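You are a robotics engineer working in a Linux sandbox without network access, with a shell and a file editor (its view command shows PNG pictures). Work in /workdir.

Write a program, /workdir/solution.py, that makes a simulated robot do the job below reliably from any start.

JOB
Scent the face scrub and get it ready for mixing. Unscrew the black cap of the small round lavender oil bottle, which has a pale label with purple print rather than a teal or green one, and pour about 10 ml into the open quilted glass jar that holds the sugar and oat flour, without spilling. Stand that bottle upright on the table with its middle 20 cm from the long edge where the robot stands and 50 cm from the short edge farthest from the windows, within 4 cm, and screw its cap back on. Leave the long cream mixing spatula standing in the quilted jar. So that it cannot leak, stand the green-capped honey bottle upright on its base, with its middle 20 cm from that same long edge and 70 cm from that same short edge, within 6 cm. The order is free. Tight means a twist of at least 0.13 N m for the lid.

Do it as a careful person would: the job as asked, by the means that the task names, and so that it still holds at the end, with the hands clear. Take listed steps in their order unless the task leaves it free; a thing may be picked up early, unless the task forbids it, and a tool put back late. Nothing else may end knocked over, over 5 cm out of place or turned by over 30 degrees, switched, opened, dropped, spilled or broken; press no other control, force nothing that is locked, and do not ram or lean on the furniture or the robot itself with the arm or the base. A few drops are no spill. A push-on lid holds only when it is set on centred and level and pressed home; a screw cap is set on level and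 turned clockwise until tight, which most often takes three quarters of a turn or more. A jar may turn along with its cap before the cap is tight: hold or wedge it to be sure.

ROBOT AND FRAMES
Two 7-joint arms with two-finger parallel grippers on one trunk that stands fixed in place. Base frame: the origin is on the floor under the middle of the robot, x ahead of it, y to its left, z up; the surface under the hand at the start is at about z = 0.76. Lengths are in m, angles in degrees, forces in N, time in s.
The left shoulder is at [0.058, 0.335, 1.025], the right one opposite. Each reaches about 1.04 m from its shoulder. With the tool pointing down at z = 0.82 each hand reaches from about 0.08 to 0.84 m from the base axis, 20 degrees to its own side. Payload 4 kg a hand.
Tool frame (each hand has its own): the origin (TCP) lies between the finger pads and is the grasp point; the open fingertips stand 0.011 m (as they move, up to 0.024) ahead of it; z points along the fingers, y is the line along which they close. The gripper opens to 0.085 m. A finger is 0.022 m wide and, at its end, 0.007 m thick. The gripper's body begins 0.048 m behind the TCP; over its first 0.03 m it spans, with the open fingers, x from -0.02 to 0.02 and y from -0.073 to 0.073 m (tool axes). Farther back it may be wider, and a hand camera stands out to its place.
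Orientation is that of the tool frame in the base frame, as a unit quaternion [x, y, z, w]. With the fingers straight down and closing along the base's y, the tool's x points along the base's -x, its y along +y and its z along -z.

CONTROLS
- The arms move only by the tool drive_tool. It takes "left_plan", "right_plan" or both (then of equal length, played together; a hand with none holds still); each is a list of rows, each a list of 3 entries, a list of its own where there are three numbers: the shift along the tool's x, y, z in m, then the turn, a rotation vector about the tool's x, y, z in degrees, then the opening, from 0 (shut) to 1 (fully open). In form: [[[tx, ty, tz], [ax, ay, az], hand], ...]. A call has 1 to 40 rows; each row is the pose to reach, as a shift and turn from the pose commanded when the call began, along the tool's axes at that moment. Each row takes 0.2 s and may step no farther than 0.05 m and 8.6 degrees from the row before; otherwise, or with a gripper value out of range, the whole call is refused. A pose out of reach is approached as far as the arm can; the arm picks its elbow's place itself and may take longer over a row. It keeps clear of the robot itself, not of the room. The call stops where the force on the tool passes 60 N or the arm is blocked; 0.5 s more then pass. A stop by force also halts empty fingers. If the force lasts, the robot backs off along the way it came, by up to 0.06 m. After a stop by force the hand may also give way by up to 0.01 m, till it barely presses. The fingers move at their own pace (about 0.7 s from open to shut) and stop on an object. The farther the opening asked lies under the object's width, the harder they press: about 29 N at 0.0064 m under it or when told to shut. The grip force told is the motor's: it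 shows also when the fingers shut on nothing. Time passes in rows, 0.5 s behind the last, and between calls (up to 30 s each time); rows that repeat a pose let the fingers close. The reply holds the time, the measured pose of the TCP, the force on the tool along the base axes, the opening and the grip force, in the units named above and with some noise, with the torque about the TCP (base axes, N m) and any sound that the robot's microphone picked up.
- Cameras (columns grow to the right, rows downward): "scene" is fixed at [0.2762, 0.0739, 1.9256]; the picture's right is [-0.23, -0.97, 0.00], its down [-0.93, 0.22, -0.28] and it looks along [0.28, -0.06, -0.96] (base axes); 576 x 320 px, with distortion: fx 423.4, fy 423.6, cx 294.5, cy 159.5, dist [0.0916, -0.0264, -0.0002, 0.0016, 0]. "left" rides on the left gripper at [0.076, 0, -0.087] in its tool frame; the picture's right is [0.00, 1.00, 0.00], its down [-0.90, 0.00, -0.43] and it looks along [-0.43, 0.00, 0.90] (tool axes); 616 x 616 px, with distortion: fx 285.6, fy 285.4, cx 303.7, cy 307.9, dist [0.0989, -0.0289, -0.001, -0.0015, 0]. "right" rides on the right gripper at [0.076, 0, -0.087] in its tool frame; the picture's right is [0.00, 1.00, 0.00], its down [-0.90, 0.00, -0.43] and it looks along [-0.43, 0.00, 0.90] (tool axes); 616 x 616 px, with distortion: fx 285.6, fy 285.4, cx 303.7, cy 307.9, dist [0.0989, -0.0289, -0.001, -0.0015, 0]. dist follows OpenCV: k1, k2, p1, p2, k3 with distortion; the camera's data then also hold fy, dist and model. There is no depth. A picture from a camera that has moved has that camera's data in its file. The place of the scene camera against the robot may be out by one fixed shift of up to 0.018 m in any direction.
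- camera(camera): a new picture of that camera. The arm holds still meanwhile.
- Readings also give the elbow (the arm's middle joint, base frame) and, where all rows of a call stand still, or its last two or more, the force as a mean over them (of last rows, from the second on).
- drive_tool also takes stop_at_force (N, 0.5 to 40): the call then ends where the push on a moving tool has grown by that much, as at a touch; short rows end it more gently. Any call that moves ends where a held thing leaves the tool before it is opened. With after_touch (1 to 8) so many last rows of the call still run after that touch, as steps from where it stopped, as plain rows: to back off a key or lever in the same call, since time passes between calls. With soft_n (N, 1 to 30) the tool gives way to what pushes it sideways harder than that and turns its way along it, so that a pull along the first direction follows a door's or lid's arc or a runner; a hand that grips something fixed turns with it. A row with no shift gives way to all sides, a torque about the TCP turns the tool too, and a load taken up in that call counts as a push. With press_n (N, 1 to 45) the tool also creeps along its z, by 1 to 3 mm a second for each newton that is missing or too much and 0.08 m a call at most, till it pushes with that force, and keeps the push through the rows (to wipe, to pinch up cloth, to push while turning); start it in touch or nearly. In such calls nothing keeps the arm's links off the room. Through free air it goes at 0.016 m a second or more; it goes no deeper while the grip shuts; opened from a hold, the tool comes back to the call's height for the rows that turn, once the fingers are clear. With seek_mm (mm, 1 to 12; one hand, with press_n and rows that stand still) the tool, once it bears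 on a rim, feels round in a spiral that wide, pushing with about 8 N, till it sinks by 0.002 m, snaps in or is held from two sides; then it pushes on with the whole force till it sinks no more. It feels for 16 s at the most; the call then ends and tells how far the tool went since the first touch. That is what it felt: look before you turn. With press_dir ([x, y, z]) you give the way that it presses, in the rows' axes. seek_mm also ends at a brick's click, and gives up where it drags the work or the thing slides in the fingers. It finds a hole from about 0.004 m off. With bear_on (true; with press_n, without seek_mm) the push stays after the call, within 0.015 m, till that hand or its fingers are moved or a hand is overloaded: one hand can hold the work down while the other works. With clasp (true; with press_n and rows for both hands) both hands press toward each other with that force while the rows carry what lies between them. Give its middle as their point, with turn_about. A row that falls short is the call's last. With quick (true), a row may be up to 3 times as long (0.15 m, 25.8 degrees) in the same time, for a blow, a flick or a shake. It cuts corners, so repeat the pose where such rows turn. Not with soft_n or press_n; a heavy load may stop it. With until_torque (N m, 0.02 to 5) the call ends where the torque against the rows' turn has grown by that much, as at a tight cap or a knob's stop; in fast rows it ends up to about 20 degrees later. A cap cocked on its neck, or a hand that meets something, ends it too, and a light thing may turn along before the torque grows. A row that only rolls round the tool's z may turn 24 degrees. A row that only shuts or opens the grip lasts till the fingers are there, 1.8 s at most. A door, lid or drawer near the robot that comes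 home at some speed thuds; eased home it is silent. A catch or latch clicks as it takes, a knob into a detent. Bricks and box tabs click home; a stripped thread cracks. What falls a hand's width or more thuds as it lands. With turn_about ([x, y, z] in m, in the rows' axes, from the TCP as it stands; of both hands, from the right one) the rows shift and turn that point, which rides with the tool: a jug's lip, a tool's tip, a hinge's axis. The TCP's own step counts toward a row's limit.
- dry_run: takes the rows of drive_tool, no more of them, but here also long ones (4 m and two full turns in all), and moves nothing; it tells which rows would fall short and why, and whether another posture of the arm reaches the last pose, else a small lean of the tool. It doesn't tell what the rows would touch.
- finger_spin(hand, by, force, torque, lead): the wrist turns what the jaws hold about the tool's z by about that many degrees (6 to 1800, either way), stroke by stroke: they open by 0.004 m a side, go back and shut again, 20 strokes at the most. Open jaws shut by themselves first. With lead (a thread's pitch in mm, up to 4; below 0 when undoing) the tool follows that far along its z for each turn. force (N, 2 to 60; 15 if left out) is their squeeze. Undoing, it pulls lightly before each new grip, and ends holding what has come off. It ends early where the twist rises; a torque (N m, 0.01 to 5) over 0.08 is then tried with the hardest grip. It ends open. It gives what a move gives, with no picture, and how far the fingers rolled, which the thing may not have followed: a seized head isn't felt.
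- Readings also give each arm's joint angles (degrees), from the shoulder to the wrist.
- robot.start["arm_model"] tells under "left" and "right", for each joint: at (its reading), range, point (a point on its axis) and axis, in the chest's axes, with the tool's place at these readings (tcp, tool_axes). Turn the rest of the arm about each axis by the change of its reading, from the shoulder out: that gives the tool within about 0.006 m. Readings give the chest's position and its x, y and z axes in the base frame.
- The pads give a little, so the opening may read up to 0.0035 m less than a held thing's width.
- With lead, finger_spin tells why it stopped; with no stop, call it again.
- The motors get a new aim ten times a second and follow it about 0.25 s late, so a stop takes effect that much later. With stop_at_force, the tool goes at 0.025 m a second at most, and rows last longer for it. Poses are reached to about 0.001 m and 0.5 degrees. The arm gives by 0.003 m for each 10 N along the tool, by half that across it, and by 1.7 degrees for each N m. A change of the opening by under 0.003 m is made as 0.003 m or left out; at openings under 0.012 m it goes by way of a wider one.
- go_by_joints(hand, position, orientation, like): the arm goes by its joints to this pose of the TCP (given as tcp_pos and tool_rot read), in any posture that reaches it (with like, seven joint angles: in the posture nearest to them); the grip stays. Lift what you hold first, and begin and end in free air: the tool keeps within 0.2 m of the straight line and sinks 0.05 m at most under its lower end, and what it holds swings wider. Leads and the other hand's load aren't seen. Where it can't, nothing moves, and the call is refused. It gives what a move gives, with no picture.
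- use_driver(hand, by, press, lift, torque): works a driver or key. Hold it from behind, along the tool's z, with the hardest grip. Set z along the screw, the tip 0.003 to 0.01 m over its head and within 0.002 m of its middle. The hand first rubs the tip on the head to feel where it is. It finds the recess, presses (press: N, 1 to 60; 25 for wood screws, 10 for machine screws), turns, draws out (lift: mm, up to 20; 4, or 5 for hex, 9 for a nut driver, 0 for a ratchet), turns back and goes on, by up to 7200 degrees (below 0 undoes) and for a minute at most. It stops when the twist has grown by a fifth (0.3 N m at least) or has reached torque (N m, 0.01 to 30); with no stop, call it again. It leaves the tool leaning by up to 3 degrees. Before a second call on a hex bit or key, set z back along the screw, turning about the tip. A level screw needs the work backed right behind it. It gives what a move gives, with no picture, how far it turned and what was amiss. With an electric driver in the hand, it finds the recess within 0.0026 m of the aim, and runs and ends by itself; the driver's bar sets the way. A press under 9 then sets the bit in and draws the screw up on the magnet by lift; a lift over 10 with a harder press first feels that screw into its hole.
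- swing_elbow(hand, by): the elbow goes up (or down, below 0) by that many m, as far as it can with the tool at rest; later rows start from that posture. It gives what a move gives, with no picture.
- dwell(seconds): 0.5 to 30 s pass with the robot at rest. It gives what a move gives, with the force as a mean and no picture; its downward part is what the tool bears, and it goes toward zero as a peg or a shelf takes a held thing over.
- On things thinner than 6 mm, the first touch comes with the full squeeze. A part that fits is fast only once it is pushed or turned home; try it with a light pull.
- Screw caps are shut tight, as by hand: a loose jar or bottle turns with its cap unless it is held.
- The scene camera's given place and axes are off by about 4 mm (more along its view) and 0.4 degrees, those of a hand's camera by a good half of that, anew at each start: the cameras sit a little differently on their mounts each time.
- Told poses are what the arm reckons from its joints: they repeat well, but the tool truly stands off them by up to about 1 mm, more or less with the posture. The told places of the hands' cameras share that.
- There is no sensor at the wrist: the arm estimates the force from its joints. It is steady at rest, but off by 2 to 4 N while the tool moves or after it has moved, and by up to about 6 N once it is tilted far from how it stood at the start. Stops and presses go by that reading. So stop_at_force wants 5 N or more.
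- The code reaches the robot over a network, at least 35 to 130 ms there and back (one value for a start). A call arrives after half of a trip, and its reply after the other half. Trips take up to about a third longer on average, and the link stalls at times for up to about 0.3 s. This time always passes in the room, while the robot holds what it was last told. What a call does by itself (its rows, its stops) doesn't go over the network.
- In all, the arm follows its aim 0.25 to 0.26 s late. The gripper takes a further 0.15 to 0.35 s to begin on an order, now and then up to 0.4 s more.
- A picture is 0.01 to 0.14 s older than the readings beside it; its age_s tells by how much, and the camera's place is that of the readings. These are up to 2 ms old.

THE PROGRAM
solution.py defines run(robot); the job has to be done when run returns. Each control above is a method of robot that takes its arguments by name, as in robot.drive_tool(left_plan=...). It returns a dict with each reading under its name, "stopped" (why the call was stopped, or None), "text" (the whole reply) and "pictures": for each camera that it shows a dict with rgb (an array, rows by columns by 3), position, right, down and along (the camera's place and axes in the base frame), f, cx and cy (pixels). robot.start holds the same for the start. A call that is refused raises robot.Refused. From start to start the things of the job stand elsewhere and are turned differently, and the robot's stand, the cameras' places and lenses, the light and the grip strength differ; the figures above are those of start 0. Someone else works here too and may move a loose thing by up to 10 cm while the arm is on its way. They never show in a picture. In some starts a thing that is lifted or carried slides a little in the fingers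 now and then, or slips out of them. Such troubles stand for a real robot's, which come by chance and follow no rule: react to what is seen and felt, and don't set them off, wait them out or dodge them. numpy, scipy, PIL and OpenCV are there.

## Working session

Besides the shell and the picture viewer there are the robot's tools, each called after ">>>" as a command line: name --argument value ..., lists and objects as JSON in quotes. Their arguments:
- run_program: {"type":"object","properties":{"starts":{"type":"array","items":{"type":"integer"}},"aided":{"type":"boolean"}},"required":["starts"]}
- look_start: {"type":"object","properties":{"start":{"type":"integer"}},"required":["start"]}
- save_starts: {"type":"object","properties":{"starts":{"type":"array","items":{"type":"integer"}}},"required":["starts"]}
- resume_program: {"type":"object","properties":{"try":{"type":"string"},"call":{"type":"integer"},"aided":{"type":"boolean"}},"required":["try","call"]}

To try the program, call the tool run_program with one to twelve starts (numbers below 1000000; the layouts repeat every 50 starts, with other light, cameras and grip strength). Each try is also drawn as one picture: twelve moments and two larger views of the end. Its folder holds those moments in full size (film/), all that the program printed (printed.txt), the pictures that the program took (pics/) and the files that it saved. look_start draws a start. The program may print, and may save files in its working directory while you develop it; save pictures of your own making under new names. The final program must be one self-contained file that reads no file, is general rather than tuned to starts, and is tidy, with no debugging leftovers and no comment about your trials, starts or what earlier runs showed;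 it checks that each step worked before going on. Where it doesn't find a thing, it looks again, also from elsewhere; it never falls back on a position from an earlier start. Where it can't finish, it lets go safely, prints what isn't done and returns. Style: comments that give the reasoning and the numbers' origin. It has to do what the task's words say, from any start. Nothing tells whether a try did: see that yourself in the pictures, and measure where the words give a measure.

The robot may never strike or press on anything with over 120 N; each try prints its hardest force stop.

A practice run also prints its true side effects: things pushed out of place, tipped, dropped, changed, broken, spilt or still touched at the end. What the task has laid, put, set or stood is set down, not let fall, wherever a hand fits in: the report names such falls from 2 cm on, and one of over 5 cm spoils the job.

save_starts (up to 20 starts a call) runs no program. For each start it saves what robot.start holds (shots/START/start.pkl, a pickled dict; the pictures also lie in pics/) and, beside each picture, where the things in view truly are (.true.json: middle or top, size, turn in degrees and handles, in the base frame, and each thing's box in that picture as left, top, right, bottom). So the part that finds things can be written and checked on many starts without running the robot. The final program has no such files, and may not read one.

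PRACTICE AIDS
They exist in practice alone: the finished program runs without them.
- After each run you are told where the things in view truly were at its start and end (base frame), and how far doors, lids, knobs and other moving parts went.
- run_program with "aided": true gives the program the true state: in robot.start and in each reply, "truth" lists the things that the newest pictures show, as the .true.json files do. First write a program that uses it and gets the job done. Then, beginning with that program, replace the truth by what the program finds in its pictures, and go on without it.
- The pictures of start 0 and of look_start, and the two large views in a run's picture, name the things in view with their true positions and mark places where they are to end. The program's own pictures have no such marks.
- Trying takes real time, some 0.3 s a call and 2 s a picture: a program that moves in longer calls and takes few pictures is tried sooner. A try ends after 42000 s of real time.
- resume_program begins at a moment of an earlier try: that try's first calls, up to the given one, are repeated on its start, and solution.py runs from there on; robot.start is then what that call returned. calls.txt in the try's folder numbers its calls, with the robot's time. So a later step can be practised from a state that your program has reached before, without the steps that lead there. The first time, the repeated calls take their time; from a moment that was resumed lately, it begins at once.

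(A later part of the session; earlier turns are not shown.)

```bash
cd /workdir && cat src/a_head.py src/c_move.py
```

```text
"""Scent the face scrub, stand the spatula in it and stand the honey bottle up.

One hand holds the lavender bottle in the air while the other unscrews its cap and keeps
it. The oil is dosed by its level: the bottle is tipped to the angle at which it retains
10 ml less than it holds. Then come the spatula and the honey. Each thing is found with the
hands' cameras, looked at again just before it is touched, and checked after it is let go.

Lengths are in m, angles in degrees, places in the base frame. The sizes of the things and
of the hand were measured with the cameras and the fingers.
"""
import itertools
from collections import namedtuple
from types import SimpleNamespace

import cv2
import numpy as np
from scipy.spatial.distance import cdist
from scipy.spatial.transform import Rotation

UP = np.array([0.0, 0.0, 1.0])
TABLE, TABLE_SIZE = 0.76, (0.76, 1.36)      # the height of its top; its depth and its length
CRUISE = 0.885              # 2 cm over the tallest of the bottles, jars and tubs within reach

# From the task: the distances from the near long edge and from the short edge away from the
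# windows, which is the one on the robot's left, and the tolerance.
GOALS = {'oil': (0.20, 0.50, 0.04), 'honey': (0.20, 0.70, 0.06)}
DOSE, ENOUGH = 10.0, 8.0    # ml; the level tells the dose to about 1 ml

# Each long thing has a frame of its own whose x points up when the thing stands.
# The oil bottle's origin is the middle of its base.
OIL_RADIUS, LABEL_TOP, MOUTH, LIP_RADIUS = 0.016, 0.0415, 0.080, 0.009
CAP_RADIUS, CAP_FOOT, CAP_TOP = 0.012, 0.065, 0.083
JAR_RADIUS, JAR_HEIGHT = 0.033, 0.101
# The spatula's and the honey bottle's origins are their middles.
SPATULA_HALF, SPATULA_THICK = 0.0875, 0.005
HONEY_BASE, HONEY_TOP, HONEY_WIDE, HONEY_THICK = -0.089, 0.100, 0.076, 0.056


class Trouble(Exception):
    """A step did not work; the message tells what was seen or felt."""


# ---------------------------------------------------------------------------- geometry

def unit(vector):
    return np.asarray(vector, float) / np.linalg.norm(vector)


def heading(azimuth):
    return np.array([np.cos(np.radians(azimuth)), np.sin(np.radians(azimuth)), 0.0])


def azimuth_of(vector):
    return np.degrees(np.arctan2(vector[1], vector[0]))


def over(place, height):
    """The point at that height above the table, over a place."""
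    return np.array([place[0], place[1], TABLE + height])


def apart(a, b):
    """The distance of two places as seen from above."""
    return np.hypot(a[0] - b[0], a[1] - b[1])


def turn(vector):
    return Rotation.from_rotvec(vector, degrees=True).as_matrix()


def turn_vector(matrix):
    return Rotation.from_matrix(matrix).as_rotvec(degrees=True)


def aim(azimuth, dip, roll=0.0):
    """Axes whose z points to the azimuth and dips below the horizon, with x on its upper side.

    For a hand, x is the camera's side. A long thing stands at dip 0 and lies at dip 90.
    """
    cos, sin = np.cos(np.radians(dip)), np.sin(np.radians(dip))
    z = heading(azimuth) * cos - UP * sin
    x = heading(azimuth) * sin + UP * cos
    return np.c_[x, np.cross(z, x), z] @ turn([0, 0, roll])


def pitch(angle):
    """The turn about the line between the pads that makes a hand dip more by that angle."""
    return turn([0, -angle, 0])


class Pose:
    def __init__(self, place, axes):
        self.place, self.axes = np.asarray(place, float), axes

    def __mul__(self, other):
        return Pose(self.carry(other.place), self.axes @ other.axes)

    def inverse(self):
        return Pose(-self.place @ self.axes, self.axes.T)

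    def carry(self, points):
        return np.asarray(points) @ self.axes.T + self.place

    def moved(self, shift):
        return Pose(self.place + shift, self.axes)

    def raised(self, height):
        return self.moved(UP * height)

    def backed(self, distance):
        return self.moved(-self.axes[:, 2] * distance)

    def gap_to(self, other):
        return (np.linalg.norm(other.place - self.place),
                np.linalg.norm(turn_vector(other.axes @ self.axes.T)))

    def is_near(self, other, distance, angle):
        return np.less(self.gap_to(other), (distance, angle)).all()


def stands(pose):
    return bool(pose.axes[2, 0] > 0.9)


def in_steps(start, poses, step, swing):
    """The way from start through the poses, cut into steps no longer than step and swing."""
    way = []
    for pose in poses:
        shift, angle = pose.place - start.place, turn_vector(pose.axes @ start.axes.T)
        count = int(np.ceil(max(np.linalg.norm(shift) / step, np.linalg.norm(angle) / swing, 1)))
        shares = np.arange(1, count + 1) / count
        way += [Pose(start.place + shift * share, part @ start.axes)
                for share, part in zip(shares, turn(np.outer(shares, angle)))]
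        start = pose
    return way


def by_quarters(start, end):
    """The way to end in quarter turns at most, which fixes the direction of a half turn."""
    return in_steps(start, [end], np.inf, 90)


def rod(start, end, radius):
    """Balls (x, y, z, radius) that fill a rod."""
    count = 2 + int(np.linalg.norm(np.subtract(end, start)) / max(radius * 0.7, 0.008))
    return np.c_[np.linspace(start, end, count), np.full(count, radius)]


def carried(pose, balls):
    return np.c_[pose.carry(balls[:, :3]), balls[:, 3]]


def room_to_posts(balls, posts):
    """The least gap between balls and upright posts (x, y, radius, height of the top)."""
    if not len(posts):
        return np.inf
    posts = np.asarray(posts)
    beside = np.linalg.norm(balls[:, None, :2] - posts[:, :2], axis=2) - posts[:, 2]
    above = balls[:, None, 2] - posts[:, 3]
    gap = np.where((beside > 0) & (above > 0), np.hypot(beside, above), np.maximum(beside, above))
    return (gap - balls[:, 3:]).min()


def lowest(balls):
    return (balls[:, 2] - balls[:, 3]).min()


# -------------------------------------------------------------------------------- arms

FULL_OPENING = 0.085


def fingertip(width):
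    """How far the fingertips stand ahead of the TCP; they swing on links 0.057 m long."""
    return 0.024 - 0.057 + np.sqrt(0.057 ** 2 - (width / 2 - 0.005) ** 2)


def hand_balls(width):
    """The hand up to the wrist, in the tool frame, with the fingers that far apart."""
    half, tip = width / 2, fingertip(width)
    parts = [rod([0, 0, -0.068], [0, 0, -0.09], 0.024), rod([0, 0, -0.125], [0, 0, -0.2], 0.042),
             rod([0, 0, -0.22], [0, 0, -0.31], 0.048),
             rod([0.081, 0, -0.098], [0.04, 0, -0.115], 0.022),                  # camera
             rod([0.062, -0.03, -0.155], [0.062, 0.03, -0.155], 0.02),           # box behind it
             rod([-0.038, 0, -0.094], [-0.038, 0, -0.11], 0.02)]                 # box underneath
    for x, y in itertools.product((-1, 1), repeat=2):
        knuckle = [x * 0.007, y * (half + 0.022), tip - 0.048]
        parts += [rod([x * 0.011, y * half, tip], [x * 0.011, y * (half + 0.007), tip], 0.0),
                  rod([x * 0.008, y * (half + 0.005), tip - 0.006],
                      [x * 0.008, y * (half + 0.011), tip - 0.035], 0.003),
                  rod(knuckle, [x * 0.007, y * (0.058 + half * 0.15), -0.078], 0.008)]
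    return np.concatenate(parts)


def camera_pose(picture):
    return Pose(picture['position'], np.c_[picture['right'], picture['down'], picture['along']])


class Arm:
    """One arm: its last readings, a model of its joints, and the calls that move it."""

    def __init__(self, robot, name):
        self.robot, self.name = robot, name
        self.side = 1 if name == 'left' else -1
        model, chest = robot.start['arm_model'][name], np.array(robot.start['chest position'])
        self.rest, self.limits = np.array(model['at']), np.array(model['range'])
        self.pivots = np.array(model['point']) + chest
        self.shafts = np.array([unit(axis) for axis in model['axis']])
        self.rest_pose = Pose(np.array(model['tcp']) + chest,
                              turn(turn_vector(np.array(model['tool_axes']).T)))
        self.shoulder = self.pivots[1]
        self.refused = []       # postures that the robot would not go to by its joints
        self.load = None        # balls in the tool frame that stand for what the hand holds
        self.read(robot.start)
        self.told_mount = self.mount = self.pose.inverse() * camera_pose(robot.start['pictures'][name])
        self.opening = min(1.0, self.width / FULL_OPENING)

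    def read(self, reply):
        self.pose = Pose(reply[self.name + '_tcp_pos'],
                         Rotation.from_quat(reply[self.name + '_tool_rot']).as_matrix())
        self.joints = np.array(reply[self.name + '_joint angles'], float)
        self.width = reply[self.name + '_gripper_width']
        return reply

    def bearing(self, place):
        """The azimuth of a place as seen from the shoulder."""
        return azimuth_of(np.asarray(place)[:2] - self.shoulder[:2])

    def shape(self):
        hand = hand_balls(self.width)
        return hand if self.load is None else np.r_[hand, self.load]

    def whole(self, joints, shape):
        """Balls in the base frame for the arm in a posture, with a hand of that shape."""
        pose, pivots, _ = self.linkage(joints)
        return np.r_[carried(pose, shape), rod(pivots[5], pivots[3], 0.05),
                     rod(pivots[3], pivots[1], 0.055)]

    def linkage(self, joints):
        """The tool's pose and each joint's place and axis in a posture."""
        turns = turn(self.shafts * (joints - self.rest)[:, None])
        axes, shift, pivots, shafts = np.eye(3), np.zeros(3), [], []
        for pivot, shaft, joint_turn in zip(self.pivots, self.shafts, turns):
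            pivots.append(axes @ pivot + shift)
            shafts.append(axes @ shaft)
            axes = axes @ joint_turn
            shift = pivots[-1] - axes @ pivot
        return Pose(shift, axes) * self.rest_pose, np.array(pivots), np.array(shafts)

    def toward(self, joints, goal, elbow_lift=0.0):
        """One step of least joint motion to the goal, as the robot's own controller takes it."""
        pose, pivots, shafts = self.linkage(joints)
        lever = 0.3             # the hand's length weighs turns against shifts
        error = np.r_[goal.place - pose.place,
                      lever * np.radians(turn_vector(goal.axes @ pose.axes.T))]
        jacobian = np.r_[np.cross(shafts, pose.place - pivots).T, lever * shafts.T]
        inverse = np.linalg.solve(jacobian @ jacobian.T + 1e-4 * np.eye(6), jacobian).T
        lift = np.r_[np.cross(shafts[:3], pivots[3] - pivots[:3])[:, 2] * elbow_lift, np.zeros(4)]
        change = np.degrees(lift + inverse @ (error - jacobian @ lift))
        return joints + change / max(1.0, np.abs(change).max() / 20), np.linalg.norm(error)

    def is_easy(self, joints):
        """No joint is near its limit and the elbow is not quite straight."""
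        return (joints[3] > 10 and (joints > self.limits[:, 0] + 4).all()
                and (joints < self.limits[:, 1] - 4).all())

    def may_reach(self, poses):
        """A quick test: the wrist, 0.31 m behind the TCP, lies within the elbow's range."""
        return all(0.26 < np.linalg.norm(pose.backed(0.3095).place - self.shoulder) < 0.731
                   for pose in poses)

    def postures_for(self, pose):
        """Joint angles for the pose: elbow up first, then swung to either side."""
        bends = (30.0, -40.0) if pose.axes[2, 2] < -0.6 else (-40.0, 30.0)
        for swing, bend in itertools.product((0, 40, -40), bends):
            joints = np.array([0, 20, 0, 100, 0, bend, 0.0])
            for count in range(50):
                joints, error = self.toward(joints, pose, 0.5 if count < 40 else 0.0)
                joints[2] += swing * (count == 40)
            joints = (joints + 180) % 360 - 180
            if (error < 0.001 and self.is_easy(joints)
                    and all(np.abs(joints - other).max() > 5 for other in self.refused)):
                yield joints

    def follow(self, joints, poses):
        """The postures the arm would pass through on that way, or None if it would stick."""
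        postures = []
        for pose in in_steps(self.linkage(joints)[0], poses, 0.025, 5):
            for _ in range(4):
                joints, error = self.toward(joints, pose)
                if error < 0.008:
                    break
            if error >= 0.008 or not self.is_easy(joints):
                return None
            postures.append(joints)
        return postures

    def drive(self, rows, **options):
        return self.read(self.robot.drive_tool(**{self.name + '_plan': rows}, **options))

    def move(self, *poses, step=0.04, swing=8.0, opening=None, touch=None):
        """Go through the poses, one step each 0.2 s. With touch, tell whether it was felt."""
        if opening is not None:
            self.opening = opening
        options = {'stop_at_force': touch} if touch else {}
        way = in_steps(self.pose, poses, step, swing)
        while way:
            part, way = way[:40], way[40:]
            rows = [self.pose.inverse() * pose for pose in part]
            stopped = self.drive([[row.place.tolist(), turn_vector(row.axes).tolist(), self.opening]
                                  for row in rows], **options)['stopped']
            if stopped and touch:
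                return True
            distance, angle = self.pose.gap_to(part[-1])
            if stopped or distance > 0.015 or angle > 5:
                raise Trouble(f'the {self.name} hand ended {distance:.3f} m and {angle:.0f} '
                              f'degrees off its aim ({stopped or "no stop was told"})')
            way = in_steps(self.pose, way[:1], 0.049, 8.5) + way[1:]
        return False

    def settle(self, pose):
        """Take out what a long move has left of an error."""
        if not self.pose.is_near(pose, 0.001, 0.7):
            self.move(pose)

    def roll_to(self, axes):
        """Roll about the tool's z to these axes, the way round that unwinds the wrist."""
        sense = np.sign(self.linkage(self.joints)[2][6] @ self.pose.axes[:, 2])
        angle = min(turn_vector(self.pose.axes.T @ axes)[2] + np.array([-360, 0, 360]),
                    key=lambda angle: abs(self.joints[6] + sense * angle))
        self.move(*[self.pose * Pose([0, 0, 0], turn([0, 0, angle * share])) for share in (0.3, 0.6, 1)])

    def grip(self, opening):
        self.opening = opening
        self.drive([[[0, 0, 0], [0, 0, 0], opening]])
        if opening > 0:
            self.load = None

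    def holds(self, grip):
        return self.opening == 0 and grip.least < self.width < grip.most

    def go_by_joints(self, pose, joints):
        """Change the posture on the way to a pose; tells whether the robot would do that."""
        try:
            reply = self.robot.go_by_joints(
                hand=self.name, position=pose.place.tolist(), like=joints.tolist(),
                orientation=Rotation.from_matrix(pose.axes).as_quat().tolist())
        except self.robot.Refused:
            self.refused.append(joints)
            return False
        if self.read(reply)['stopped']:
            raise Trouble(reply['stopped'])
        return True


# ---------------------------------------------------------------------------- planning

# A stretch of a plan: the poses, the balls of hand and load, the things that may be touched,
# the height under which nothing may go, and the least gap to everything else.
Leg = namedtuple('Leg', 'poses shape touches floor margin', defaults=((), -np.inf, 0.012))


class Workspace:
    """Both arms and what stands around them. Finds ways that the joints allow and that are clear."""

    def __init__(self, robot):
        self.robot = robot
        self.left, self.right = Arm(robot, 'left'), Arm(robot, 'right')
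        self.posts = {'trunk': [(0.0, 0.0, 0.17, 1.0)]}

    def other(self, arm):
        return self.left if arm is self.right else self.right

    def obstacles(self, leg):
        return np.array([post for name, group in self.posts.items() if name not in leg.touches
                         for post in group])

    def is_promising(self, arm, legs):
        """A quick test of the legs' corners, for reach and with the hand alone."""
        return all(arm.may_reach(leg.poses) for leg in legs) and all(
            room_to_posts(carried(pose, leg.shape), self.obstacles(leg)) >= leg.margin
            for leg in legs for pose in leg.poses)

    def is_clear(self, arm, postures, leg):
        posts, other = self.obstacles(leg), self.other(arm)
        rival = other.whole(other.joints, other.shape())
        for joints in postures:
            balls = arm.whole(joints, leg.shape)
            if lowest(balls) < leg.floor or room_to_posts(balls, posts) < leg.margin:
                return False
            if 'arm' not in leg.touches and (cdist(balls[:, :3], rival[:, :3])
                                             - balls[:, 3:] - rival[:, 3]).min() < 0.02:
                return False
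        return True

    def works(self, arm, joints, legs):
        """Whether the arm can go through the legs from that posture without touching anything."""
        for leg in legs:
            postures = arm.follow(joints, leg.poses)
            if postures is None or not self.is_clear(arm, postures, leg):
                return False
            joints = postures[-1]
        return True

    @staticmethod
    def cruising(pose, shape, extra=0.0):
        """The pose, raised if need be so that the hand and its load clear everything."""
        return pose.raised(max(0.0, CRUISE + 0.002 + extra - lowest(carried(pose, shape))))

    @staticmethod
    def gate(arm, pose):
        """A pose high above, in easy reach, for a change of posture that may sink by 0.05 m."""
        high = pose.raised(max(0.0, 1.04 - pose.place[2]))
        poses = [high.moved(-heading(arm.bearing(pose.place)) * pull)
                 for pull in (0.0, 0.06, 0.12, 0.18, -0.06)]
        return next((pose for pose in poses if arm.may_reach([pose, pose.raised(0.03)])), high)

    def way_to(self, arm, legs, near=False):
        """How to get to the start of the legs so that they work: a list of moves, or None."""
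        goal, shape, touches = legs[0].poses[0], arm.shape(), legs[0].touches
        if near or apart(arm.pose.place, goal.place) < 0.03:
            if self.works(arm, arm.joints, [legs[0]._replace(poses=[goal], shape=shape)] + legs):
                return [(goal, None)]
        for extra in (0.0, 0.04, 0.09):
            rise, arrive = (self.cruising(pose, shape, extra) for pose in (arm.pose, goal))
            level = by_quarters(rise, arrive)
            across = [Leg([rise], shape, tuple(self.posts) + ('arm',)),
                      Leg(level, shape, (), CRUISE - 0.015), Leg([goal], shape, touches)]
            if self.works(arm, arm.joints, across + legs):
                return [(pose, None) for pose in [rise, *level, goal]]
        if arm.load is not None:
            return None
        leave = [self.cruising(arm.pose, shape), self.gate(arm, arm.pose)]
        enter = [self.gate(arm, goal), self.cruising(goal, shape), goal]
        before = (arm.follow(arm.joints, leave) or [arm.joints])[-1]
        for joints in arm.postures_for(enter[0]):
            if (self.works(arm, joints, [Leg(enter, shape, touches)] + legs)
                    and self.is_clear(arm, np.linspace(before, joints, 20), Leg([], shape, (), CRUISE))):
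                return ([(pose, None) for pose in leave] + [(enter[0], joints)]
                        + [(pose, None) for pose in enter[1:]])
        return None

    def travel(self, plan, opening=None):
        """Go the plan's way. If the robot refuses a change of posture, another one is sought."""
        arm = plan.arm
        for _ in range(4):
            before = [pose for pose, _ in itertools.takewhile(lambda move: move[1] is None, plan.way)]
            arm.move(*before, opening=opening)
            rest = plan.way[len(before):]
            if not rest or arm.go_by_joints(*rest[0]):
                arm.move(*[pose for pose, _ in rest[1:]])
                return
            plan.way = self.way_to(arm, plan.legs)
            if plan.way is None:
                break
        raise Trouble(f'the {arm.name} arm would not change its posture')

    def choose(self, plans, near=False):
        """The first of the plans that works, with the way to its start, or None."""
        for plan in plans:
            if self.is_promising(plan.arm, plan.legs):
                plan.way = self.way_to(plan.arm, plan.legs, near)
                if plan.way:
                    return plan
        return None

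    def try_to_go(self, arm, poses):
        """Take the hand to the first of the poses that it can get to; tells whether there was one."""
        plan = self.choose(SimpleNamespace(arm=arm, legs=[Leg([pose], arm.shape())]) for pose in poses)
        if plan and not arm.pose.is_near(plan.way[-1][0], 0.002, 1):
            self.travel(plan)
        return plan is not None

    def go(self, arm, *poses):
        if not self.try_to_go(arm, poses):
            raise Trouble(f'the {arm.name} hand has no clear way to {poses[0].place.round(2)}')

    def park(self, arm):
        """High up on its own side, where the hand is out of the other's way and of all things."""
        if arm.pose.place[1] * arm.side < 0.38 or arm.pose.place[2] < 1.08:
            self.go(arm, *[Pose([x, arm.side * 0.42, 1.1], aim(azimuth, dip))
                           for x, dip, azimuth in itertools.product((0.42, 0.5), (70, 90), (0, 60, -60))])

    def park_both(self):
        """The higher hand goes first, as it may stand in the other's way."""
        for arm in sorted((self.left, self.right), key=lambda arm: -arm.pose.place[2]):
            self.park(arm)
```

```bash
cd /workdir && cat src/b_see.py src/z_dev.py
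```

```text
# ------------------------------------------------------------------------------ seeing

class View:
    """A picture from a hand's camera, as layers that can be read at points in space.

    The layers are differences of logarithms against the white table, so that neither the
    exposure nor a colour cast shows in them.
    """

    def __init__(self, picture, arm):
        self.arm, self.tool = arm, camera_pose(picture) * arm.told_mount.inverse()
        self.focal = np.array([picture['f'], picture.get('fy', picture['f'])])
        self.centre = np.array([picture['cx'], picture['cy']])
        self.distortion = picture.get('dist', np.zeros(5))
        colour = np.log(cv2.GaussianBlur(picture['rgb'].astype(np.float32), (0, 0), 0.7) + 6)
        pixels = colour[::4, ::4].reshape(-1, 3)
        bright = pixels[pixels.min(axis=1) >= np.percentile(pixels.min(axis=1), 60)]
        red, green, blue = np.moveaxis(colour - np.median(bright, axis=0), 2, 0)
        dark = -(red + green + blue) / 3
        self.layers = {'dark': dark, 'yellow': (red + green) / 2 - blue, 'green': green - (red + blue) / 2,
                       'red': red - green, 'amber': red - blue,
                       'line': cv2.morphologyEx(dark, cv2.MORPH_TOPHAT, np.ones((7, 7), np.uint8))}
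        self.free = np.ones(dark.shape, np.float32)
        self.hide_hand(self.tool, arm.width)

    @property
    def camera(self):
        return self.tool * self.arm.mount

    def pixels(self, points):
        local = self.camera.inverse().carry(points)
        x, y = np.moveaxis(local[..., :2] / np.maximum(local[..., 2:], 0.005), -1, 0)
        k1, k2, p1, p2, k3 = self.distortion
        r2 = np.minimum(x * x + y * y, 3.0)     # beyond the picture's corners the lens model folds back
        radial = 1 + r2 * (k1 + r2 * (k2 + r2 * k3))
        return self.centre + self.focal * np.stack(
            [x * radial + 2 * p1 * x * y + p2 * (r2 + 2 * x * x),
             y * radial + 2 * p2 * x * y + p1 * (r2 + 2 * y * y)], axis=-1)

    def hide(self, points):
        """Leave out what the hull of these points covers."""
        hull = cv2.convexHull(np.clip(self.pixels(points), -5000, 5000).astype(np.int32))
        cv2.fillConvexPoly(self.free, hull, 0)

    def hide_balls(self, balls):
        depths = self.camera.inverse().carry(balls[:, :3])[:, 2]
        for (column, row), radius, depth in zip(self.pixels(balls[:, :3]), balls[:, 3], depths):
            if depth > 0.03:
                cv2.circle(self.free, (int(column), int(row)), int(self.focal[0] * (radius + 0.003) / depth), 0, -1)

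    def hide_hand(self, tool, width):
        half, tip = width / 2, fingertip(width)
        for side in (-1, 1):
            pad = itertools.product((-0.012, 0.012), (half - 0.0005, half + 0.012), (tip + 0.001, tip - 0.04))
            links = itertools.product((-0.019, 0.019), ((half + 0.003, tip - 0.04), (half + 0.03, tip - 0.045),
                                                        (0.005, -0.07), (0.07, -0.07)))
            for corners in (list(pad), [(x, y, z) for x, (y, z) in links]):
                self.hide(tool.carry(np.array(corners) * [1, side, 1]))
        self.hide(tool.carry(list(itertools.product((-0.03, 0.03), (-0.04, 0.04), (-0.055, -0.08)))))

    def read(self, layer, points):
        """A layer's values at an (n, m, 3) array of points, and whether each point is in sight."""
        where = self.pixels(points).astype(np.float32)
        return [cv2.remap(image, where, None, cv2.INTER_LINEAR) for image in (self.layers[layer], self.free)]


# What a thing looks like is told by marks: a layer should be higher by `full` at the inner points
# than at the outer ones, or than `zero` where there are none. More than that earns no more, so
# that one strong edge of something else cannot make up for the rest.
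Mark = namedtuple('Mark', 'layer full inner outer weight zero', defaults=(None, 1.0, 0.0))


def edge(layer, full, points, normals, gap, weight=1.0):
    return Mark(layer, full, points - normals * gap, points + normals * gap, weight)


def agreement(views, marks, places, axes):
    """How well each of many poses shows the marks, which are a list for each view: 1 at best.

    It is a geometric mean, so each mark has to be there, and at least a part of it in sight.
    """
    logs = []
    for same in zip(*marks):
        total, in_sight = np.zeros(len(places)), 0.1
        for view, mark in zip(views, same):
            if not len(mark.inner):
                continue
            values, seen = view.read(mark.layer, mark.inner @ np.swapaxes(axes, -1, -2) + places[:, None])
            if mark.outer is not None:
                beside, also = view.read(mark.layer, mark.outer @ np.swapaxes(axes, -1, -2) + places[:, None])
                values, seen = values - beside, seen * also
            total += (np.clip((values - mark.zero) / mark.full, -1, 1) * seen).mean(axis=1)
            in_sight += seen.mean(axis=1)
        logs.append(np.log(np.maximum(total / in_sight, -0.1) + 0.15))
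    return np.exp(np.average(logs, axis=0, weights=[mark.weight for mark in marks[0]])) - 0.15


def refine(views, looks, pose, freedoms, gaps):
    """The best pose nearby and its agreement, by a pattern search from coarse to fine.

    looks(eye, gap) gives the marks as seen from an eye in the thing's frame, with edges read
    that far to either side. A freedom is a shift and a turn in the thing's frame, per m of gap.
    """
    pattern = np.array(list(itertools.product((0, -1, 1), repeat=len(freedoms)))) @ np.array(freedoms, float)
    for gap in gaps:
        marks = [looks(pose.inverse().carry(view.camera.place), gap) for view in views]
        for step in (gap, gap / 2.5):
            for _ in range(8):
                places, axes = pose.carry(pattern[:, :3] * step), pose.axes @ turn(pattern[:, 3:] * step)
                scores = agreement(views, marks, places, axes)
                best = scores.argmax()
                pose = Pose(places[best], axes[best])
                if best == 0:
                    break
    return scores[best], pose


SHIFTS = np.eye(6)[:3]


def pad_looks(width):
    """The edges of a hand's own pads that its camera sees against what lies beyond them."""
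    half, tip = width / 2, fingertip(width)
    lines = [((0.0105, half + 0.0015, tip - 0.0005), (0.0105, half + 0.006, tip - 0.0005), (0.6, 0, 0.8)),
             ((-0.006, half, tip), (0.006, half, tip), (0, -1, 0)),
             ((-0.011, half, tip - 0.006), (-0.011, half, tip - 0.034), (-0.7, -0.7, 0))]
    return lambda eye, gap: [edge('dark', 2.0, np.linspace(start, end, 12) * [1, side, 1],
                                  np.multiply(normal, [1, side, 1]), gap)
                             for start, end, normal in lines for side in (-1, 1)]


def calibrate(arm, view):
    """Correct the camera's told place on the hand by where it sees the open pads."""
    hidden, view.free = view.free, np.ones_like(view.free)
    score, tool = refine([view], pad_looks(arm.width), view.tool, SHIFTS, (0.004, 0.002, 0.001, 0.0005))
    view.free = hidden
    if score > 0.24:
        arm.mount = tool.inverse() * view.camera


class Solid:
    """A body lofted along x through rings (x, half width, half thickness), given in mm.

    A power of 2 makes the rings ellipses; a higher one squares them off.
    """

    def __init__(self, rings, power=2.0):
        self.power = power
        self.rings = rings = np.array([(ring + ring[1:])[:3] for ring in rings]) / 1000
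        closed = np.r_[[rings[0] * [1, 0.01, 0.01]], rings, [rings[-1] * [1, 0.01, 0.01]]]
        length = np.r_[0, np.cumsum(np.linalg.norm(np.diff(closed[:, :2], axis=0), axis=1))]
        x, wide, thick = (np.interp(np.arange(0, length[-1], 0.0007), length, column)[:, None]
                          for column in closed.T)
        angles = np.linspace(0, 2 * np.pi, 48, endpoint=False)
        cos, sin = (np.sign(part) * np.abs(part) ** (2 / power) for part in (np.cos(angles), np.sin(angles)))
        self.points = np.stack([x + 0 * cos, wide * cos, thick * sin], axis=-1)
        normals = np.cross(np.roll(self.points, -1, 1) - np.roll(self.points, 1, 1), np.gradient(self.points, axis=0))
        self.normals = normals / np.linalg.norm(normals, axis=-1, keepdims=True)

    def is_crossed(self, eye, points, reach):
        """Whether the line of sight to each point runs through the body, up to reach beyond it."""
        rays = (points - eye) / np.linalg.norm(points - eye, axis=1, keepdims=True)
        x, y, z = np.moveaxis(points[:, None] + rays[:, None] * np.arange(-0.08, reach, 0.002)[:, None], 2, 0)
        wide, thick = (np.interp(x, self.rings[:, 0], column, 1e-9, 1e-9) for column in self.rings.T[1:])
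        return (np.abs(y / wide) ** self.power + np.abs(z / thick) ** self.power < 1).any(axis=1)

    def outline(self, eye, low=-1.0, high=1.0):
        """Points and normals of the body's outline as seen from the eye, between two values of x."""
        both = np.concatenate([self.points, self.normals], axis=-1)
        facing = ((eye - self.points) * self.normals).sum(axis=-1, keepdims=True)
        found = []
        for one, two, here, there in ((both[:-1], both[1:], facing[:-1], facing[1:]),
                                      (both, np.roll(both, 1, 1), facing, np.roll(facing, 1, 1))):
            flips = (here * there < 0)[..., 0] & (one[..., 0] >= low) & (one[..., 0] <= high)
            found.append(one[flips] + (two - one)[flips] * here[flips] / (here - there)[flips])
        found = np.concatenate(found)
        found = found[np.unique(np.round(found[:, :3] / 0.002), axis=0, return_index=True)[1]]
        points, normals = found[:, :3], found[:, 3:] / np.linalg.norm(found[:, 3:], axis=1, keepdims=True)
        outer = ~self.is_crossed(eye, points + normals * 0.001, 0.08)
        return points[outer], normals[outer]

    def face(self, eye, low, high):
        """Points of the surface that the eye sees, between two values of x."""
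        points, normals = self.points[::3].reshape(-1, 3), self.normals[::3].reshape(-1, 3)
        facing = ((eye - points) * normals).sum(axis=1) / np.linalg.norm(eye - points, axis=1)
        points = points[(facing > 0.25) & (points[:, 0] >= low) & (points[:, 0] <= high)]
        points = points[::1 + len(points) // 100]
        return points[~self.is_crossed(eye, points, -0.001)]


OIL_BODY = [(0.5, 13.5), (3, 15.7), (44, 15.7), (48, 14.7), (52, 12.6), (58, 9), (58.5, 10.4), (60.3, 10.4), (61, 8.8)]
OPEN_OIL = Solid(OIL_BODY + [(68, 8.8), (69, 9.4), (76, 9.4), (77, 8.8), (79, 8.7)])
SHUT_OIL = Solid(OIL_BODY + [(64, 8.8), (64.2, 11.7), (81, 11.7), (82.3, 10.3)])
JAR = Solid([(0, 28), (70, 33), (92, 34), (94, 32.5), (100, 32.5)])
SPATULA = Solid([(-87.5, 8, 0.5), (-83, 10.3, 0.8), (-42, 10.3, 2), (-28, 4.5, 2.5), (87.5, 7, 2.5)], 4)
HONEY = Solid([(-89, 33, 23), (-84, 37, 27), (40, 37, 27), (50, 35, 26), (60, 28, 22), (68, 17), (73.4, 15),
               (73.5, 18.5), (99, 18.5)], 2.2)


def ring(x, radius, count=36):
    angles = np.linspace(0, 2 * np.pi, count, endpoint=False)
    return np.c_[np.full(count, x), radius * np.cos(angles), radius * np.sin(angles)]


def on_axis(low, high):
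    return np.linspace([low, 0, 0], [high, 0, 0], 12)


def corner_looks(eye, gap):
    """The table's near left corner: beyond both edges lies the floor, darker and browner."""
    sides = ((np.linspace([0, 0, 0], [0, -0.2, 0], 40), [1, 0, 0]),
             (np.linspace([0, 0, 0], [0.2, 0, 0], 40), [0, -1, 0]))
    return [edge(layer, full, points, np.array(inward), gap)
            for points, inward in sides for layer, full in (('dark', 0.5), ('yellow', 0.3))]


def jar_looks(eye, gap):
    """Clear glass shows as two dark rings, at the rim and at the shoulder, over the tan heap."""
    blur = np.linspace(-1, 1, 3)[:, None, None] * (gap - 0.002) * ring(0, 1, 60)
    rings = [Mark('line', 0.3, (ring(x, radius, 60) + blur).reshape(-1, 3))
             for x, radius in ((0.097, 0.0318), (0.081, 0.0325))]
    return rings + [Mark('yellow', 0.2, on_axis(0.03, 0.06), weight=0.5),
                    Mark('dark', -0.3, JAR.face(eye, 0.0, 0.1), zero=0.8),
                    edge('line', 0.2, *JAR.outline(eye), gap)]


def oil_looks(eye, gap):
    """A black cap, an amber shoulder and, paler than that, a label."""
    return [edge('dark', 1.5, *SHUT_OIL.outline(eye, 0.064), gap, 2),
            Mark('dark', 1.4, SHUT_OIL.face(eye, 0.066, CAP_TOP)),
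            edge('yellow', 0.3, *SHUT_OIL.outline(eye, 0.044, 0.058), gap),
            edge('yellow', 0.1, *SHUT_OIL.outline(eye, 0.0, 0.044), gap, 0.5)]


def spatula_looks(eye, gap):
    """Cream against the white table. The blade tells the two ends apart."""
    return [edge('yellow', 0.15, *SPATULA.outline(eye, high=-0.02), gap),
            edge('yellow', 0.15, *SPATULA.outline(eye, -0.02, 0.08), gap),
            edge('yellow', 0.15, *SPATULA.outline(eye, 0.08), gap, 0.3),
            Mark('dark', -0.2, on_axis(-0.08, 0.08), weight=0.5, zero=0.7)]


def honey_looks(eye, gap):
    """The green cap, the cream label, the green band at its foot and the darker shoulder."""
    return [edge('red', -0.2, *HONEY.outline(eye, 0.0735), gap), Mark('green', 0.2, HONEY.face(eye, 0.076, 0.099)),
            edge('yellow', 0.08, *HONEY.outline(eye, -0.06, 0.035), gap),
            Mark('green', -0.1, HONEY.face(eye, -0.03, 0.03), zero=0.2),
            Mark('red', -0.15, HONEY.face(eye, -0.062, -0.049), weight=2),
            Mark('dark', 0.3, HONEY.face(eye, 0.042, 0.07))]


# A kind of thing in one attitude: its looks; its origin's height and its dip; whether its yaw
# matters; the least agreement that counts; and a blob (layer, full, x, radius) to spot it by.
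Kind = namedtuple('Kind', 'looks height dip has_yaw least blob')
BLACK_CAP, GREEN_CAP = ('dark', 1.5, 0.074, 0.022), ('green', 0.4, 0.086, 0.032)
KINDS = {
    'jar': [Kind(jar_looks, 0.0, 0, False, 0.46, ('yellow', 0.3, 0.045, 0.04))],
    'oil': [Kind(oil_looks, 0.0, 0, False, 0.38, BLACK_CAP), Kind(oil_looks, OIL_RADIUS, 90, True, 0.5, BLACK_CAP)],
    'spatula': [Kind(spatula_looks, SPATULA_THICK / 2, 90, True, 0.5, ('yellow', 0.25, -0.06, 0.022))],
    'honey': [Kind(honey_looks, HONEY_THICK / 2, 90, True, 0.58, GREEN_CAP),
              Kind(honey_looks, -HONEY_BASE, 0, True, 0.5, GREEN_CAP)],
}


def blobs(views, blob, height, low, high, spacing):
    """The places at that height where the views show a blob, the clearest first."""
    layer, full, _, radius = blob
    grid = np.moveaxis(np.mgrid[low[0]:high[0]:0.005, low[1]:high[1]:0.005, height:height:1j][..., 0], 0, -1)
    total = in_sight = 0.0
    for view in views:
        values, seen = view.read(layer, grid)
        size = 2 * round(radius / 0.005) + 1
        disc = cv2.getStructuringElement(cv2.MORPH_ELLIPSE, (size, size))
        rise = cv2.blur(cv2.morphologyEx(values * seen, cv2.MORPH_TOPHAT, disc), (3, 3))
        total, in_sight = total + np.tanh(rise / full) * seen, in_sight + seen
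    score = (total / np.maximum(in_sight, 1)).astype(np.float32)
    peaks = (score > 0.2) & (score == cv2.dilate(score, np.ones((spacing, spacing), np.uint8)))
    return grid[peaks][np.argsort(-score[peaks])]


def sightings(views, kind, corner, near=None):
    """The poses on the table that look like this kind of thing, as (agreement, pose), best first.

    Near a known pose, the search is as wide as a thing may have been moved, and its own length.
    """
    upright = aim(0, kind.dip)
    spot = np.array([kind.blob[2], 0, 0])
    low, high = corner.place[:2] - [0, TABLE_SIZE[1]], corner.place[:2] + [TABLE_SIZE[0], 0]
    if near is not None:
        low, high = np.maximum(low, near.place[:2] - 0.22), np.minimum(high, near.place[:2] + 0.22)
    lies = kind.dip != 0
    found = blobs(views, kind.blob, TABLE + kind.height + (upright @ spot)[2], low, high, 3 if lies else 1)
    if not len(found):
        return []
    turns = turn(np.outer(np.arange(0, 360, 5) if lies else [0], UP)) @ upright
    found = found[:8000 // len(turns)]
    places, axes = (found[:, None] - turns @ spot).reshape(-1, 3), np.tile(turns, (len(found), 1, 1))
    eye = UP @ upright * 0.5 if lies else np.array([0.35, 0, -0.25])       # above, or above and in front
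    rough = agreement(views, [kind.looks(eye, 0.006)] * len(views), places, axes).reshape(len(found), -1)
    level = [np.r_[way @ upright, 0, 0, 0] for way in np.eye(3)[:2]]
    freedoms = level + [np.r_[0, 0, 0, 600 * UP @ upright]] * kind.has_yaw     # 1 mm at 0.1 m is 0.6 degrees
    yaws = (0, 60, -60) if kind.has_yaw and not lies else (0,)
    tried, results = [], []
    for index in np.argsort(-rough.max(axis=1))[:300]:
        best = index * len(turns) + rough[index].argmax()
        pose = Pose(places[best], axes[best])
        if len(tried) < 8 // len(yaws) + 1 and not any(pose.is_near(other, 0.02, 30) for other in tried):
            tried.append(pose)
            results += [refine(views, kind.looks, Pose(pose.place, turn(UP * yaw) @ pose.axes), freedoms,
                               (0.005, 0.003, 0.002)) for yaw in yaws]
    results.sort(key=lambda result: -result[0])
    return [(score, pose) for index, (score, pose) in enumerate(results)
            if all(apart(pose.place, better.place) > 0.025 for _, better in results[:index])]


def label_colours(views, bottle):
    """Whether a small bottle's label shows teal or green, and whether it shows purple print."""
    red, green = [], []
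    for view in views:
        points = bottle.carry(SHUT_OIL.face(bottle.inverse().carry(view.camera.place), 0.006, 0.038))[None]
        if points.size > 90:
            for layer, values in (('red', red), ('green', green)):
                shown, seen = view.read(layer, points)
                values += list(shown[seen > 0.9])
    if len(red) < 30:
        return False, False
    # The pale label reads 0.04 or more in red, teal and green under -0.1; the purple print
    # reads under -0.04 in green, all else over -0.01.
    coloured = np.percentile(red, 15) < -0.04
    return coloured, not coloured and np.percentile(green, 5) < -0.025


def pick_lavender(views, bottles, near):
    """Those of the small bottles that may be the lavender, the likeliest first.

    Once it has been told from the rest, it needs only to be pale, since its print may face away.
    """
    colours = [label_colours(views, bottle) for bottle in bottles]
    pale = [bottle for bottle, (coloured, _) in zip(bottles, colours) if not coloured]
    purple = [bottle for bottle, (_, is_purple) in zip(bottles, colours) if is_purple]
    if near is None:
        return purple or (pale if len(pale) == 1 and len(bottles) == 3 else [])
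    return [bottle for bottle in pale if apart(bottle.place, near.place) < 0.015] + purple + pale


def find(name, views, corner, near=None, others=()):
    """The pose of the thing of that name, or None; others are the places of its lookalikes.

    One view cannot tell a standing bottle from one that lies pointing away, so it is only
    searched for the attitude that the thing had.
    """
    kinds = [kind for kind in KINDS[name] if len(views) > 1 or stands(near) == (kind.dip == 0)]
    if name == 'oil' and near is None:
        kinds = kinds[:1]
    found = [(score - kind.least, pose) for kind in kinds
             for score, pose in sightings(views, kind, corner, near) if score > kind.least]
    poses = [pose for _, pose in sorted(found, key=lambda result: -result[0])]
    if name == 'oil':
        poses = [pose for pose in poses if all(apart(pose.place, other) > 0.025 for other in others)]
        poses = pick_lavender(views, poses, near)
    return poses[0] if poses else None


def is_there(name, view, pose):
    """A lenient check, for a thing of which the hand hides much."""
    marks = KINDS[name][0].looks(pose.inverse().carry(view.camera.place), 0.005)
    return agreement([view], [[mark for mark in marks if len(mark.inner)]], pose.place[None], pose.axes)[0] > 0.25


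def shows_spatula_in(view, jar):
    """Whether the cream handle sticks out of the jar, upright or leaning on the rim."""
    facing = aim(azimuth_of(jar.place - view.camera.place), 0)
    leans = np.mgrid[0:1, -26:27:2.0, -26:27:2.0].reshape(3, -1).T
    axes, handle = facing @ turn(leans), on_axis(0.085, 0.13)
    marks = [Mark('yellow', 0.1, handle, handle + [0, side, 0]) for side in (-0.014, 0.014)]
    return agreement([view], [marks], np.tile(over(jar.place, 0.04), (len(axes), 1)), axes).max() > 0.8


def find_corner(views):
    """The pose of the table's near left corner, with x along the short edge; None if not seen."""
    places = np.mgrid[0.1:0.6:0.01, 0.3:1.1:0.01, TABLE:TABLE:1j].reshape(3, -1).T
    rough = agreement(views, [corner_looks(None, 0.012)] * len(views), places, np.eye(3))
    score, corner = refine(views, corner_looks, Pose(places[rough.argmax()], np.eye(3)),
                           np.r_[SHIFTS[:2], [[0, 0, 0, 0, 0, 300]]], (0.012, 0.006, 0.003))
    return corner if score > 0.3 else None


def label_edge(eye, gap):
    """Where the pale label ends and the darker, browner glass begins; the background plays no part."""
    points = ring(LABEL_TOP, 0.0157, 90)
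    points = points[points[:, 1:] @ unit(eye[1:]) > 0.007]
    return [edge(layer, 0.25, points, np.array([-1, 0, 0]), gap, 0.5) for layer in ('amber', 'dark')]


def hanging_looks(eye, gap):
    """The bottle under the hand that holds its cap."""
    return label_edge(eye, gap) + [edge('amber', 0.25, *SHUT_OIL.outline(eye, 0.042, 0.055), gap),
                                   edge('amber', 0.15, *SHUT_OIL.outline(eye, -1, 0.042), gap)]


def held_looks(eye, gap):
    """The open bottle over the fingers that hold its body."""
    return label_edge(eye, gap) + [edge('amber', 0.25, *OPEN_OIL.outline(eye, low, high), gap, weight)
                                   for low, high, weight in ((0.042, 0.058, 1), (0.058, 0.0775, 1), (0.0775, 1, 0.5),
                                                             (-1, 0.003, 0.5))]


def fit_in_hand(view, looks, tool, hold):
    """How the bottle now sits in a hand, as the tool's pose in the bottle's frame; None if not seen.

    Between the pads it can only slide in their plane and turn about the line that joins them.
    """
    x, z, angle = np.mgrid[-0.024:0.025:0.003, -0.024:0.025:0.003, -18:19:6].reshape(3, -1)
    thing, turns = hold.inverse(), turn(np.outer(angle, [0, 1, 0]))
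    places, axes = tool.carry(turns @ thing.place + np.c_[x, 0 * x, z]), tool.axes @ turns @ thing.axes
    eye = (tool * thing).inverse().carry(view.camera.place)
    rough = agreement([view], [looks(eye, 0.003)], places, axes) - np.hypot(x, z) - np.abs(angle) / 500
    about = hold.axes[:, 1] * 900                   # 1 mm at 0.06 m is 0.9 degrees
    freedoms = np.r_[SHIFTS, [np.r_[np.cross(hold.place, np.radians(about)), about]]]
    score, seen = refine([view], looks, Pose(places[rough.argmax()], axes[rough.argmax()]), freedoms, (0.002, 0.001))
    seen = seen.inverse() * tool
    return Pose(seen.place * [1, 0, 1], seen.axes) if score > 0.3 else None


# The inside of the oil bottle as (x, radius); the wall is 0.0022 m thick.
OIL_INSIDE = np.array([(4, 12), (6, 13.5), (44, 13.5), (48, 12.5), (52, 10.4), (58, 6.8), (80, 6.8)]) / 1000


def oil_level(views, holds, highest):
    """The height of the oil on the held bottle's axis, or None if it does not show.

    The camera looks down on the surface, whose far edge parts pink glass from yellow oil.
    Under 0.026 m the label hides that edge.
    """
    levels, angles, score = np.arange(0.026, highest, 0.00025), np.radians(np.linspace(-70, 70, 35)), 0.0
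    for view, hold in zip(views, holds):
        bottle = view.tool * hold.inverse()
        up, x = UP @ bottle.axes, np.tile(levels[:, None], len(angles))
        for _ in range(10):
            radius = np.interp(x, *OIL_INSIDE.T)
            x = (x + levels[:, None] - radius * (up[1] * np.sin(angles) + up[2] * np.cos(angles)) / up[0]) / 2
        points = bottle.carry(np.stack([x, radius * np.sin(angles), radius * np.cos(angles)], axis=-1))
        above, below = (view.read('red', points + UP * gap)[0] for gap in (0.0012, -0.0012))
        score = score + np.clip((above - below) / 0.12, -1, 1).mean(axis=1) / len(views)
    return levels[score.argmax()] if score.max() > 0.3 else None


def oil_below(level):
    """The ml that the upright bottle holds up to that level."""
    radii = np.interp(np.arange(OIL_INSIDE[0, 0], level, 0.0001), *OIL_INSIDE.T)
    return (np.pi * radii ** 2).sum() * 0.0001 * 1e6


# ======================= development wrapper (never part of the final program)
import pickle, sys, time, traceback
TRUTH = {}
LOG = open('log.txt', 'w', buffering=1)
def log(*a): _print(*a, file=LOG)
_print = print
def print(*a, **k):
    log(*a); _print(*a, **k)
class DevRobot:
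    def __init__(self, robot):
        self._r, self.start, self.Refused, self.n, self.k, self.last = robot, robot.start, robot.Refused, 0, 0, dict(robot.start)
        self._truth(robot.start)
    def _truth(self, reply):
        t = reply.get('truth', [])
        if isinstance(t, dict): t = t.get('things', t)
        for x in t:
            name = x['name']
            if name == 'lid':
                name = 'lid%d' % round(x['centre'][1] * 20)
            TRUTH[name] = x
    def __getattr__(self, name):
        def call(**kw):
            f = sys._getframe(1); st = []
            while f and f.f_code.co_name not in ('run', '_run'):
                if f.f_code.co_name not in ('drive', 'look', '<listcomp>', '<genexpr>', '<lambda>'): st.append(f.f_code.co_name)
                f = f.f_back
            reply = getattr(self._r, name)(**kw); self.n += 1
            self._truth(reply)
            if name == 'camera':
                self.k += 1; c = kw['camera']; pic = dict(reply['pictures'][c])
                pic['rgb'] = cv2.imencode('.png', np.ascontiguousarray(pic['rgb']))[1]
                tag = '%03d_%s_%s' % (self.k, st[0] if st else 'x', c[0])
                pickle.dump({'pic': pic, 'camera': c, 'stack': st, 'truth': reply.get('truth'), 'all': dict(TRUTH), 'call': self.n,
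                             'read': {k: v for k, v in self.last.items() if k not in ('pictures', 'text', 'truth')}}, open(tag + '.pkl', 'wb'))
                mine = [(x['name'][:8], x['centre'], x['yaw'], x['tilt']) for x in reply.get('truth') or [] if 'centre' in x and x['name'][:5] in ('laven', 'mixin', 'quilt', 'lid') + (('honey',) if x['name'] == 'honey bottle' else ()) and (x['name'] != 'lid' or x['centre'][2] > 0.84)]
                log('#%d pic %s' % (self.n, tag), ' '.join('%s%s y%d t%d' % (m[0][:3], m[1], m[2], m[3]) for m in mine).replace(', ', ','))
            else:
                self.last.update(reply)
                h = kw.get('hand') or ('left' if 'left_plan' in kw else 'right')
                extra = [l for l in reply['text'].split('\n') if not l.startswith(('left_', 'right_', 'chest', 'clock', 'left joints', 'right joints'))]
                log('#%d t%.0f %s %s %s p%s w%.4f F%s q%s %s' % (self.n, reply['clock'], name[:5], h[0], '<'.join(st[:4]), np.round(reply[h + '_tcp_pos'], 4).tolist(), reply[h + '_gripper_width'],
                      reply[h + '_ft_force'], np.round(reply[h + '_joint angles']).astype(int).tolist(), ' | '.join(extra)[:260]))
            return reply
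        return call
NAMES = {'oil': 'lavender oil bottle', 'jar': 'quilted glass jar', 'spatula': 'mixing spatula', 'honey': 'honey bottle'}
MID = {'oil': 0.04, 'jar': 0.0505, 'spatula': 0, 'honey': 0}
def _mm(v): return np.round(np.asarray(v) * 1000).astype(int).tolist()
def _wrap(name, show):
    f = globals()[name]
    def g(*a, **k):
        t = time.process_time(); r = f(*a, **k); log('   ', name.upper(), show(r, *a), '%.1fs' % (time.process_time() - t)); return r
    globals()[name] = g
def _find(r, name, views, *a):
    t = TRUTH.get(NAMES[name])
    return '%s n%d ' % (name, len(views)) + ('NONE' if r is None else '%s up%d' % (r.place.round(3).tolist(), stands(r)) + (' err%s' % _mm(r.carry([MID[name], 0, 0]) - t['centre']) if t else ''))
def _fit(r, view, looks, tool, hold):
    t = TRUTH.get(NAMES['oil'])
    return looks.__name__ + (' NONE' if r is None else ' %s a%s' % (_mm(r.place), turn_vector(r.axes).round(1).tolist()) + (' err%s t%d' % (_mm(((tool * r.inverse()).carry([0.04, 0, 0]) - t['centre']) @ tool.axes), t['tilt']) if t else ''))
_wrap('find', _find); _wrap('fit_in_hand', _fit)
_wrap('find_corner', lambda r, *a: r and (r.place.round(3).tolist(), round(azimuth_of(r.axes[:, 0]), 1)))
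_wrap('is_there', lambda r, n, *a: (n, bool(r))); _wrap('shows_spatula_in', lambda r, *a: r)
_wrap('oil_level', lambda r, *a: r and (round(r * 1000, 1), round(oil_below(r), 1)))
if 'Handler' in globals():
    _check = Handler.check_hold
    def check_hold(self, plan):
        if 'truth' in self.robot.start:
            self.robot.camera(camera=plan.arm.name); t = TRUTH.get(NAMES[plan.name]); P = plan.arm.pose * plan.hold.inverse()
            if t: log('    HELD', plan.name, _mm((t['centre'] - P.carry([MID[plan.name], 0, 0])) @ plan.arm.pose.axes), 'tilt', t['tilt'], 'nominal', round(np.degrees(np.arccos(P.axes[2, 0]))), 'w%.4f' % plan.arm.width)
        _check(self, plan)
    Handler.check_hold = check_hold
_run = run
def run(robot):
    try:
        _run(DevRobot(robot))
    except Exception:
        e = sys.exc_info()[1]; print(repr(e), '<'.join(f.name + ':' + str(f.lineno) for f in traceback.extract_tb(e.__traceback__)[::-1]))
```

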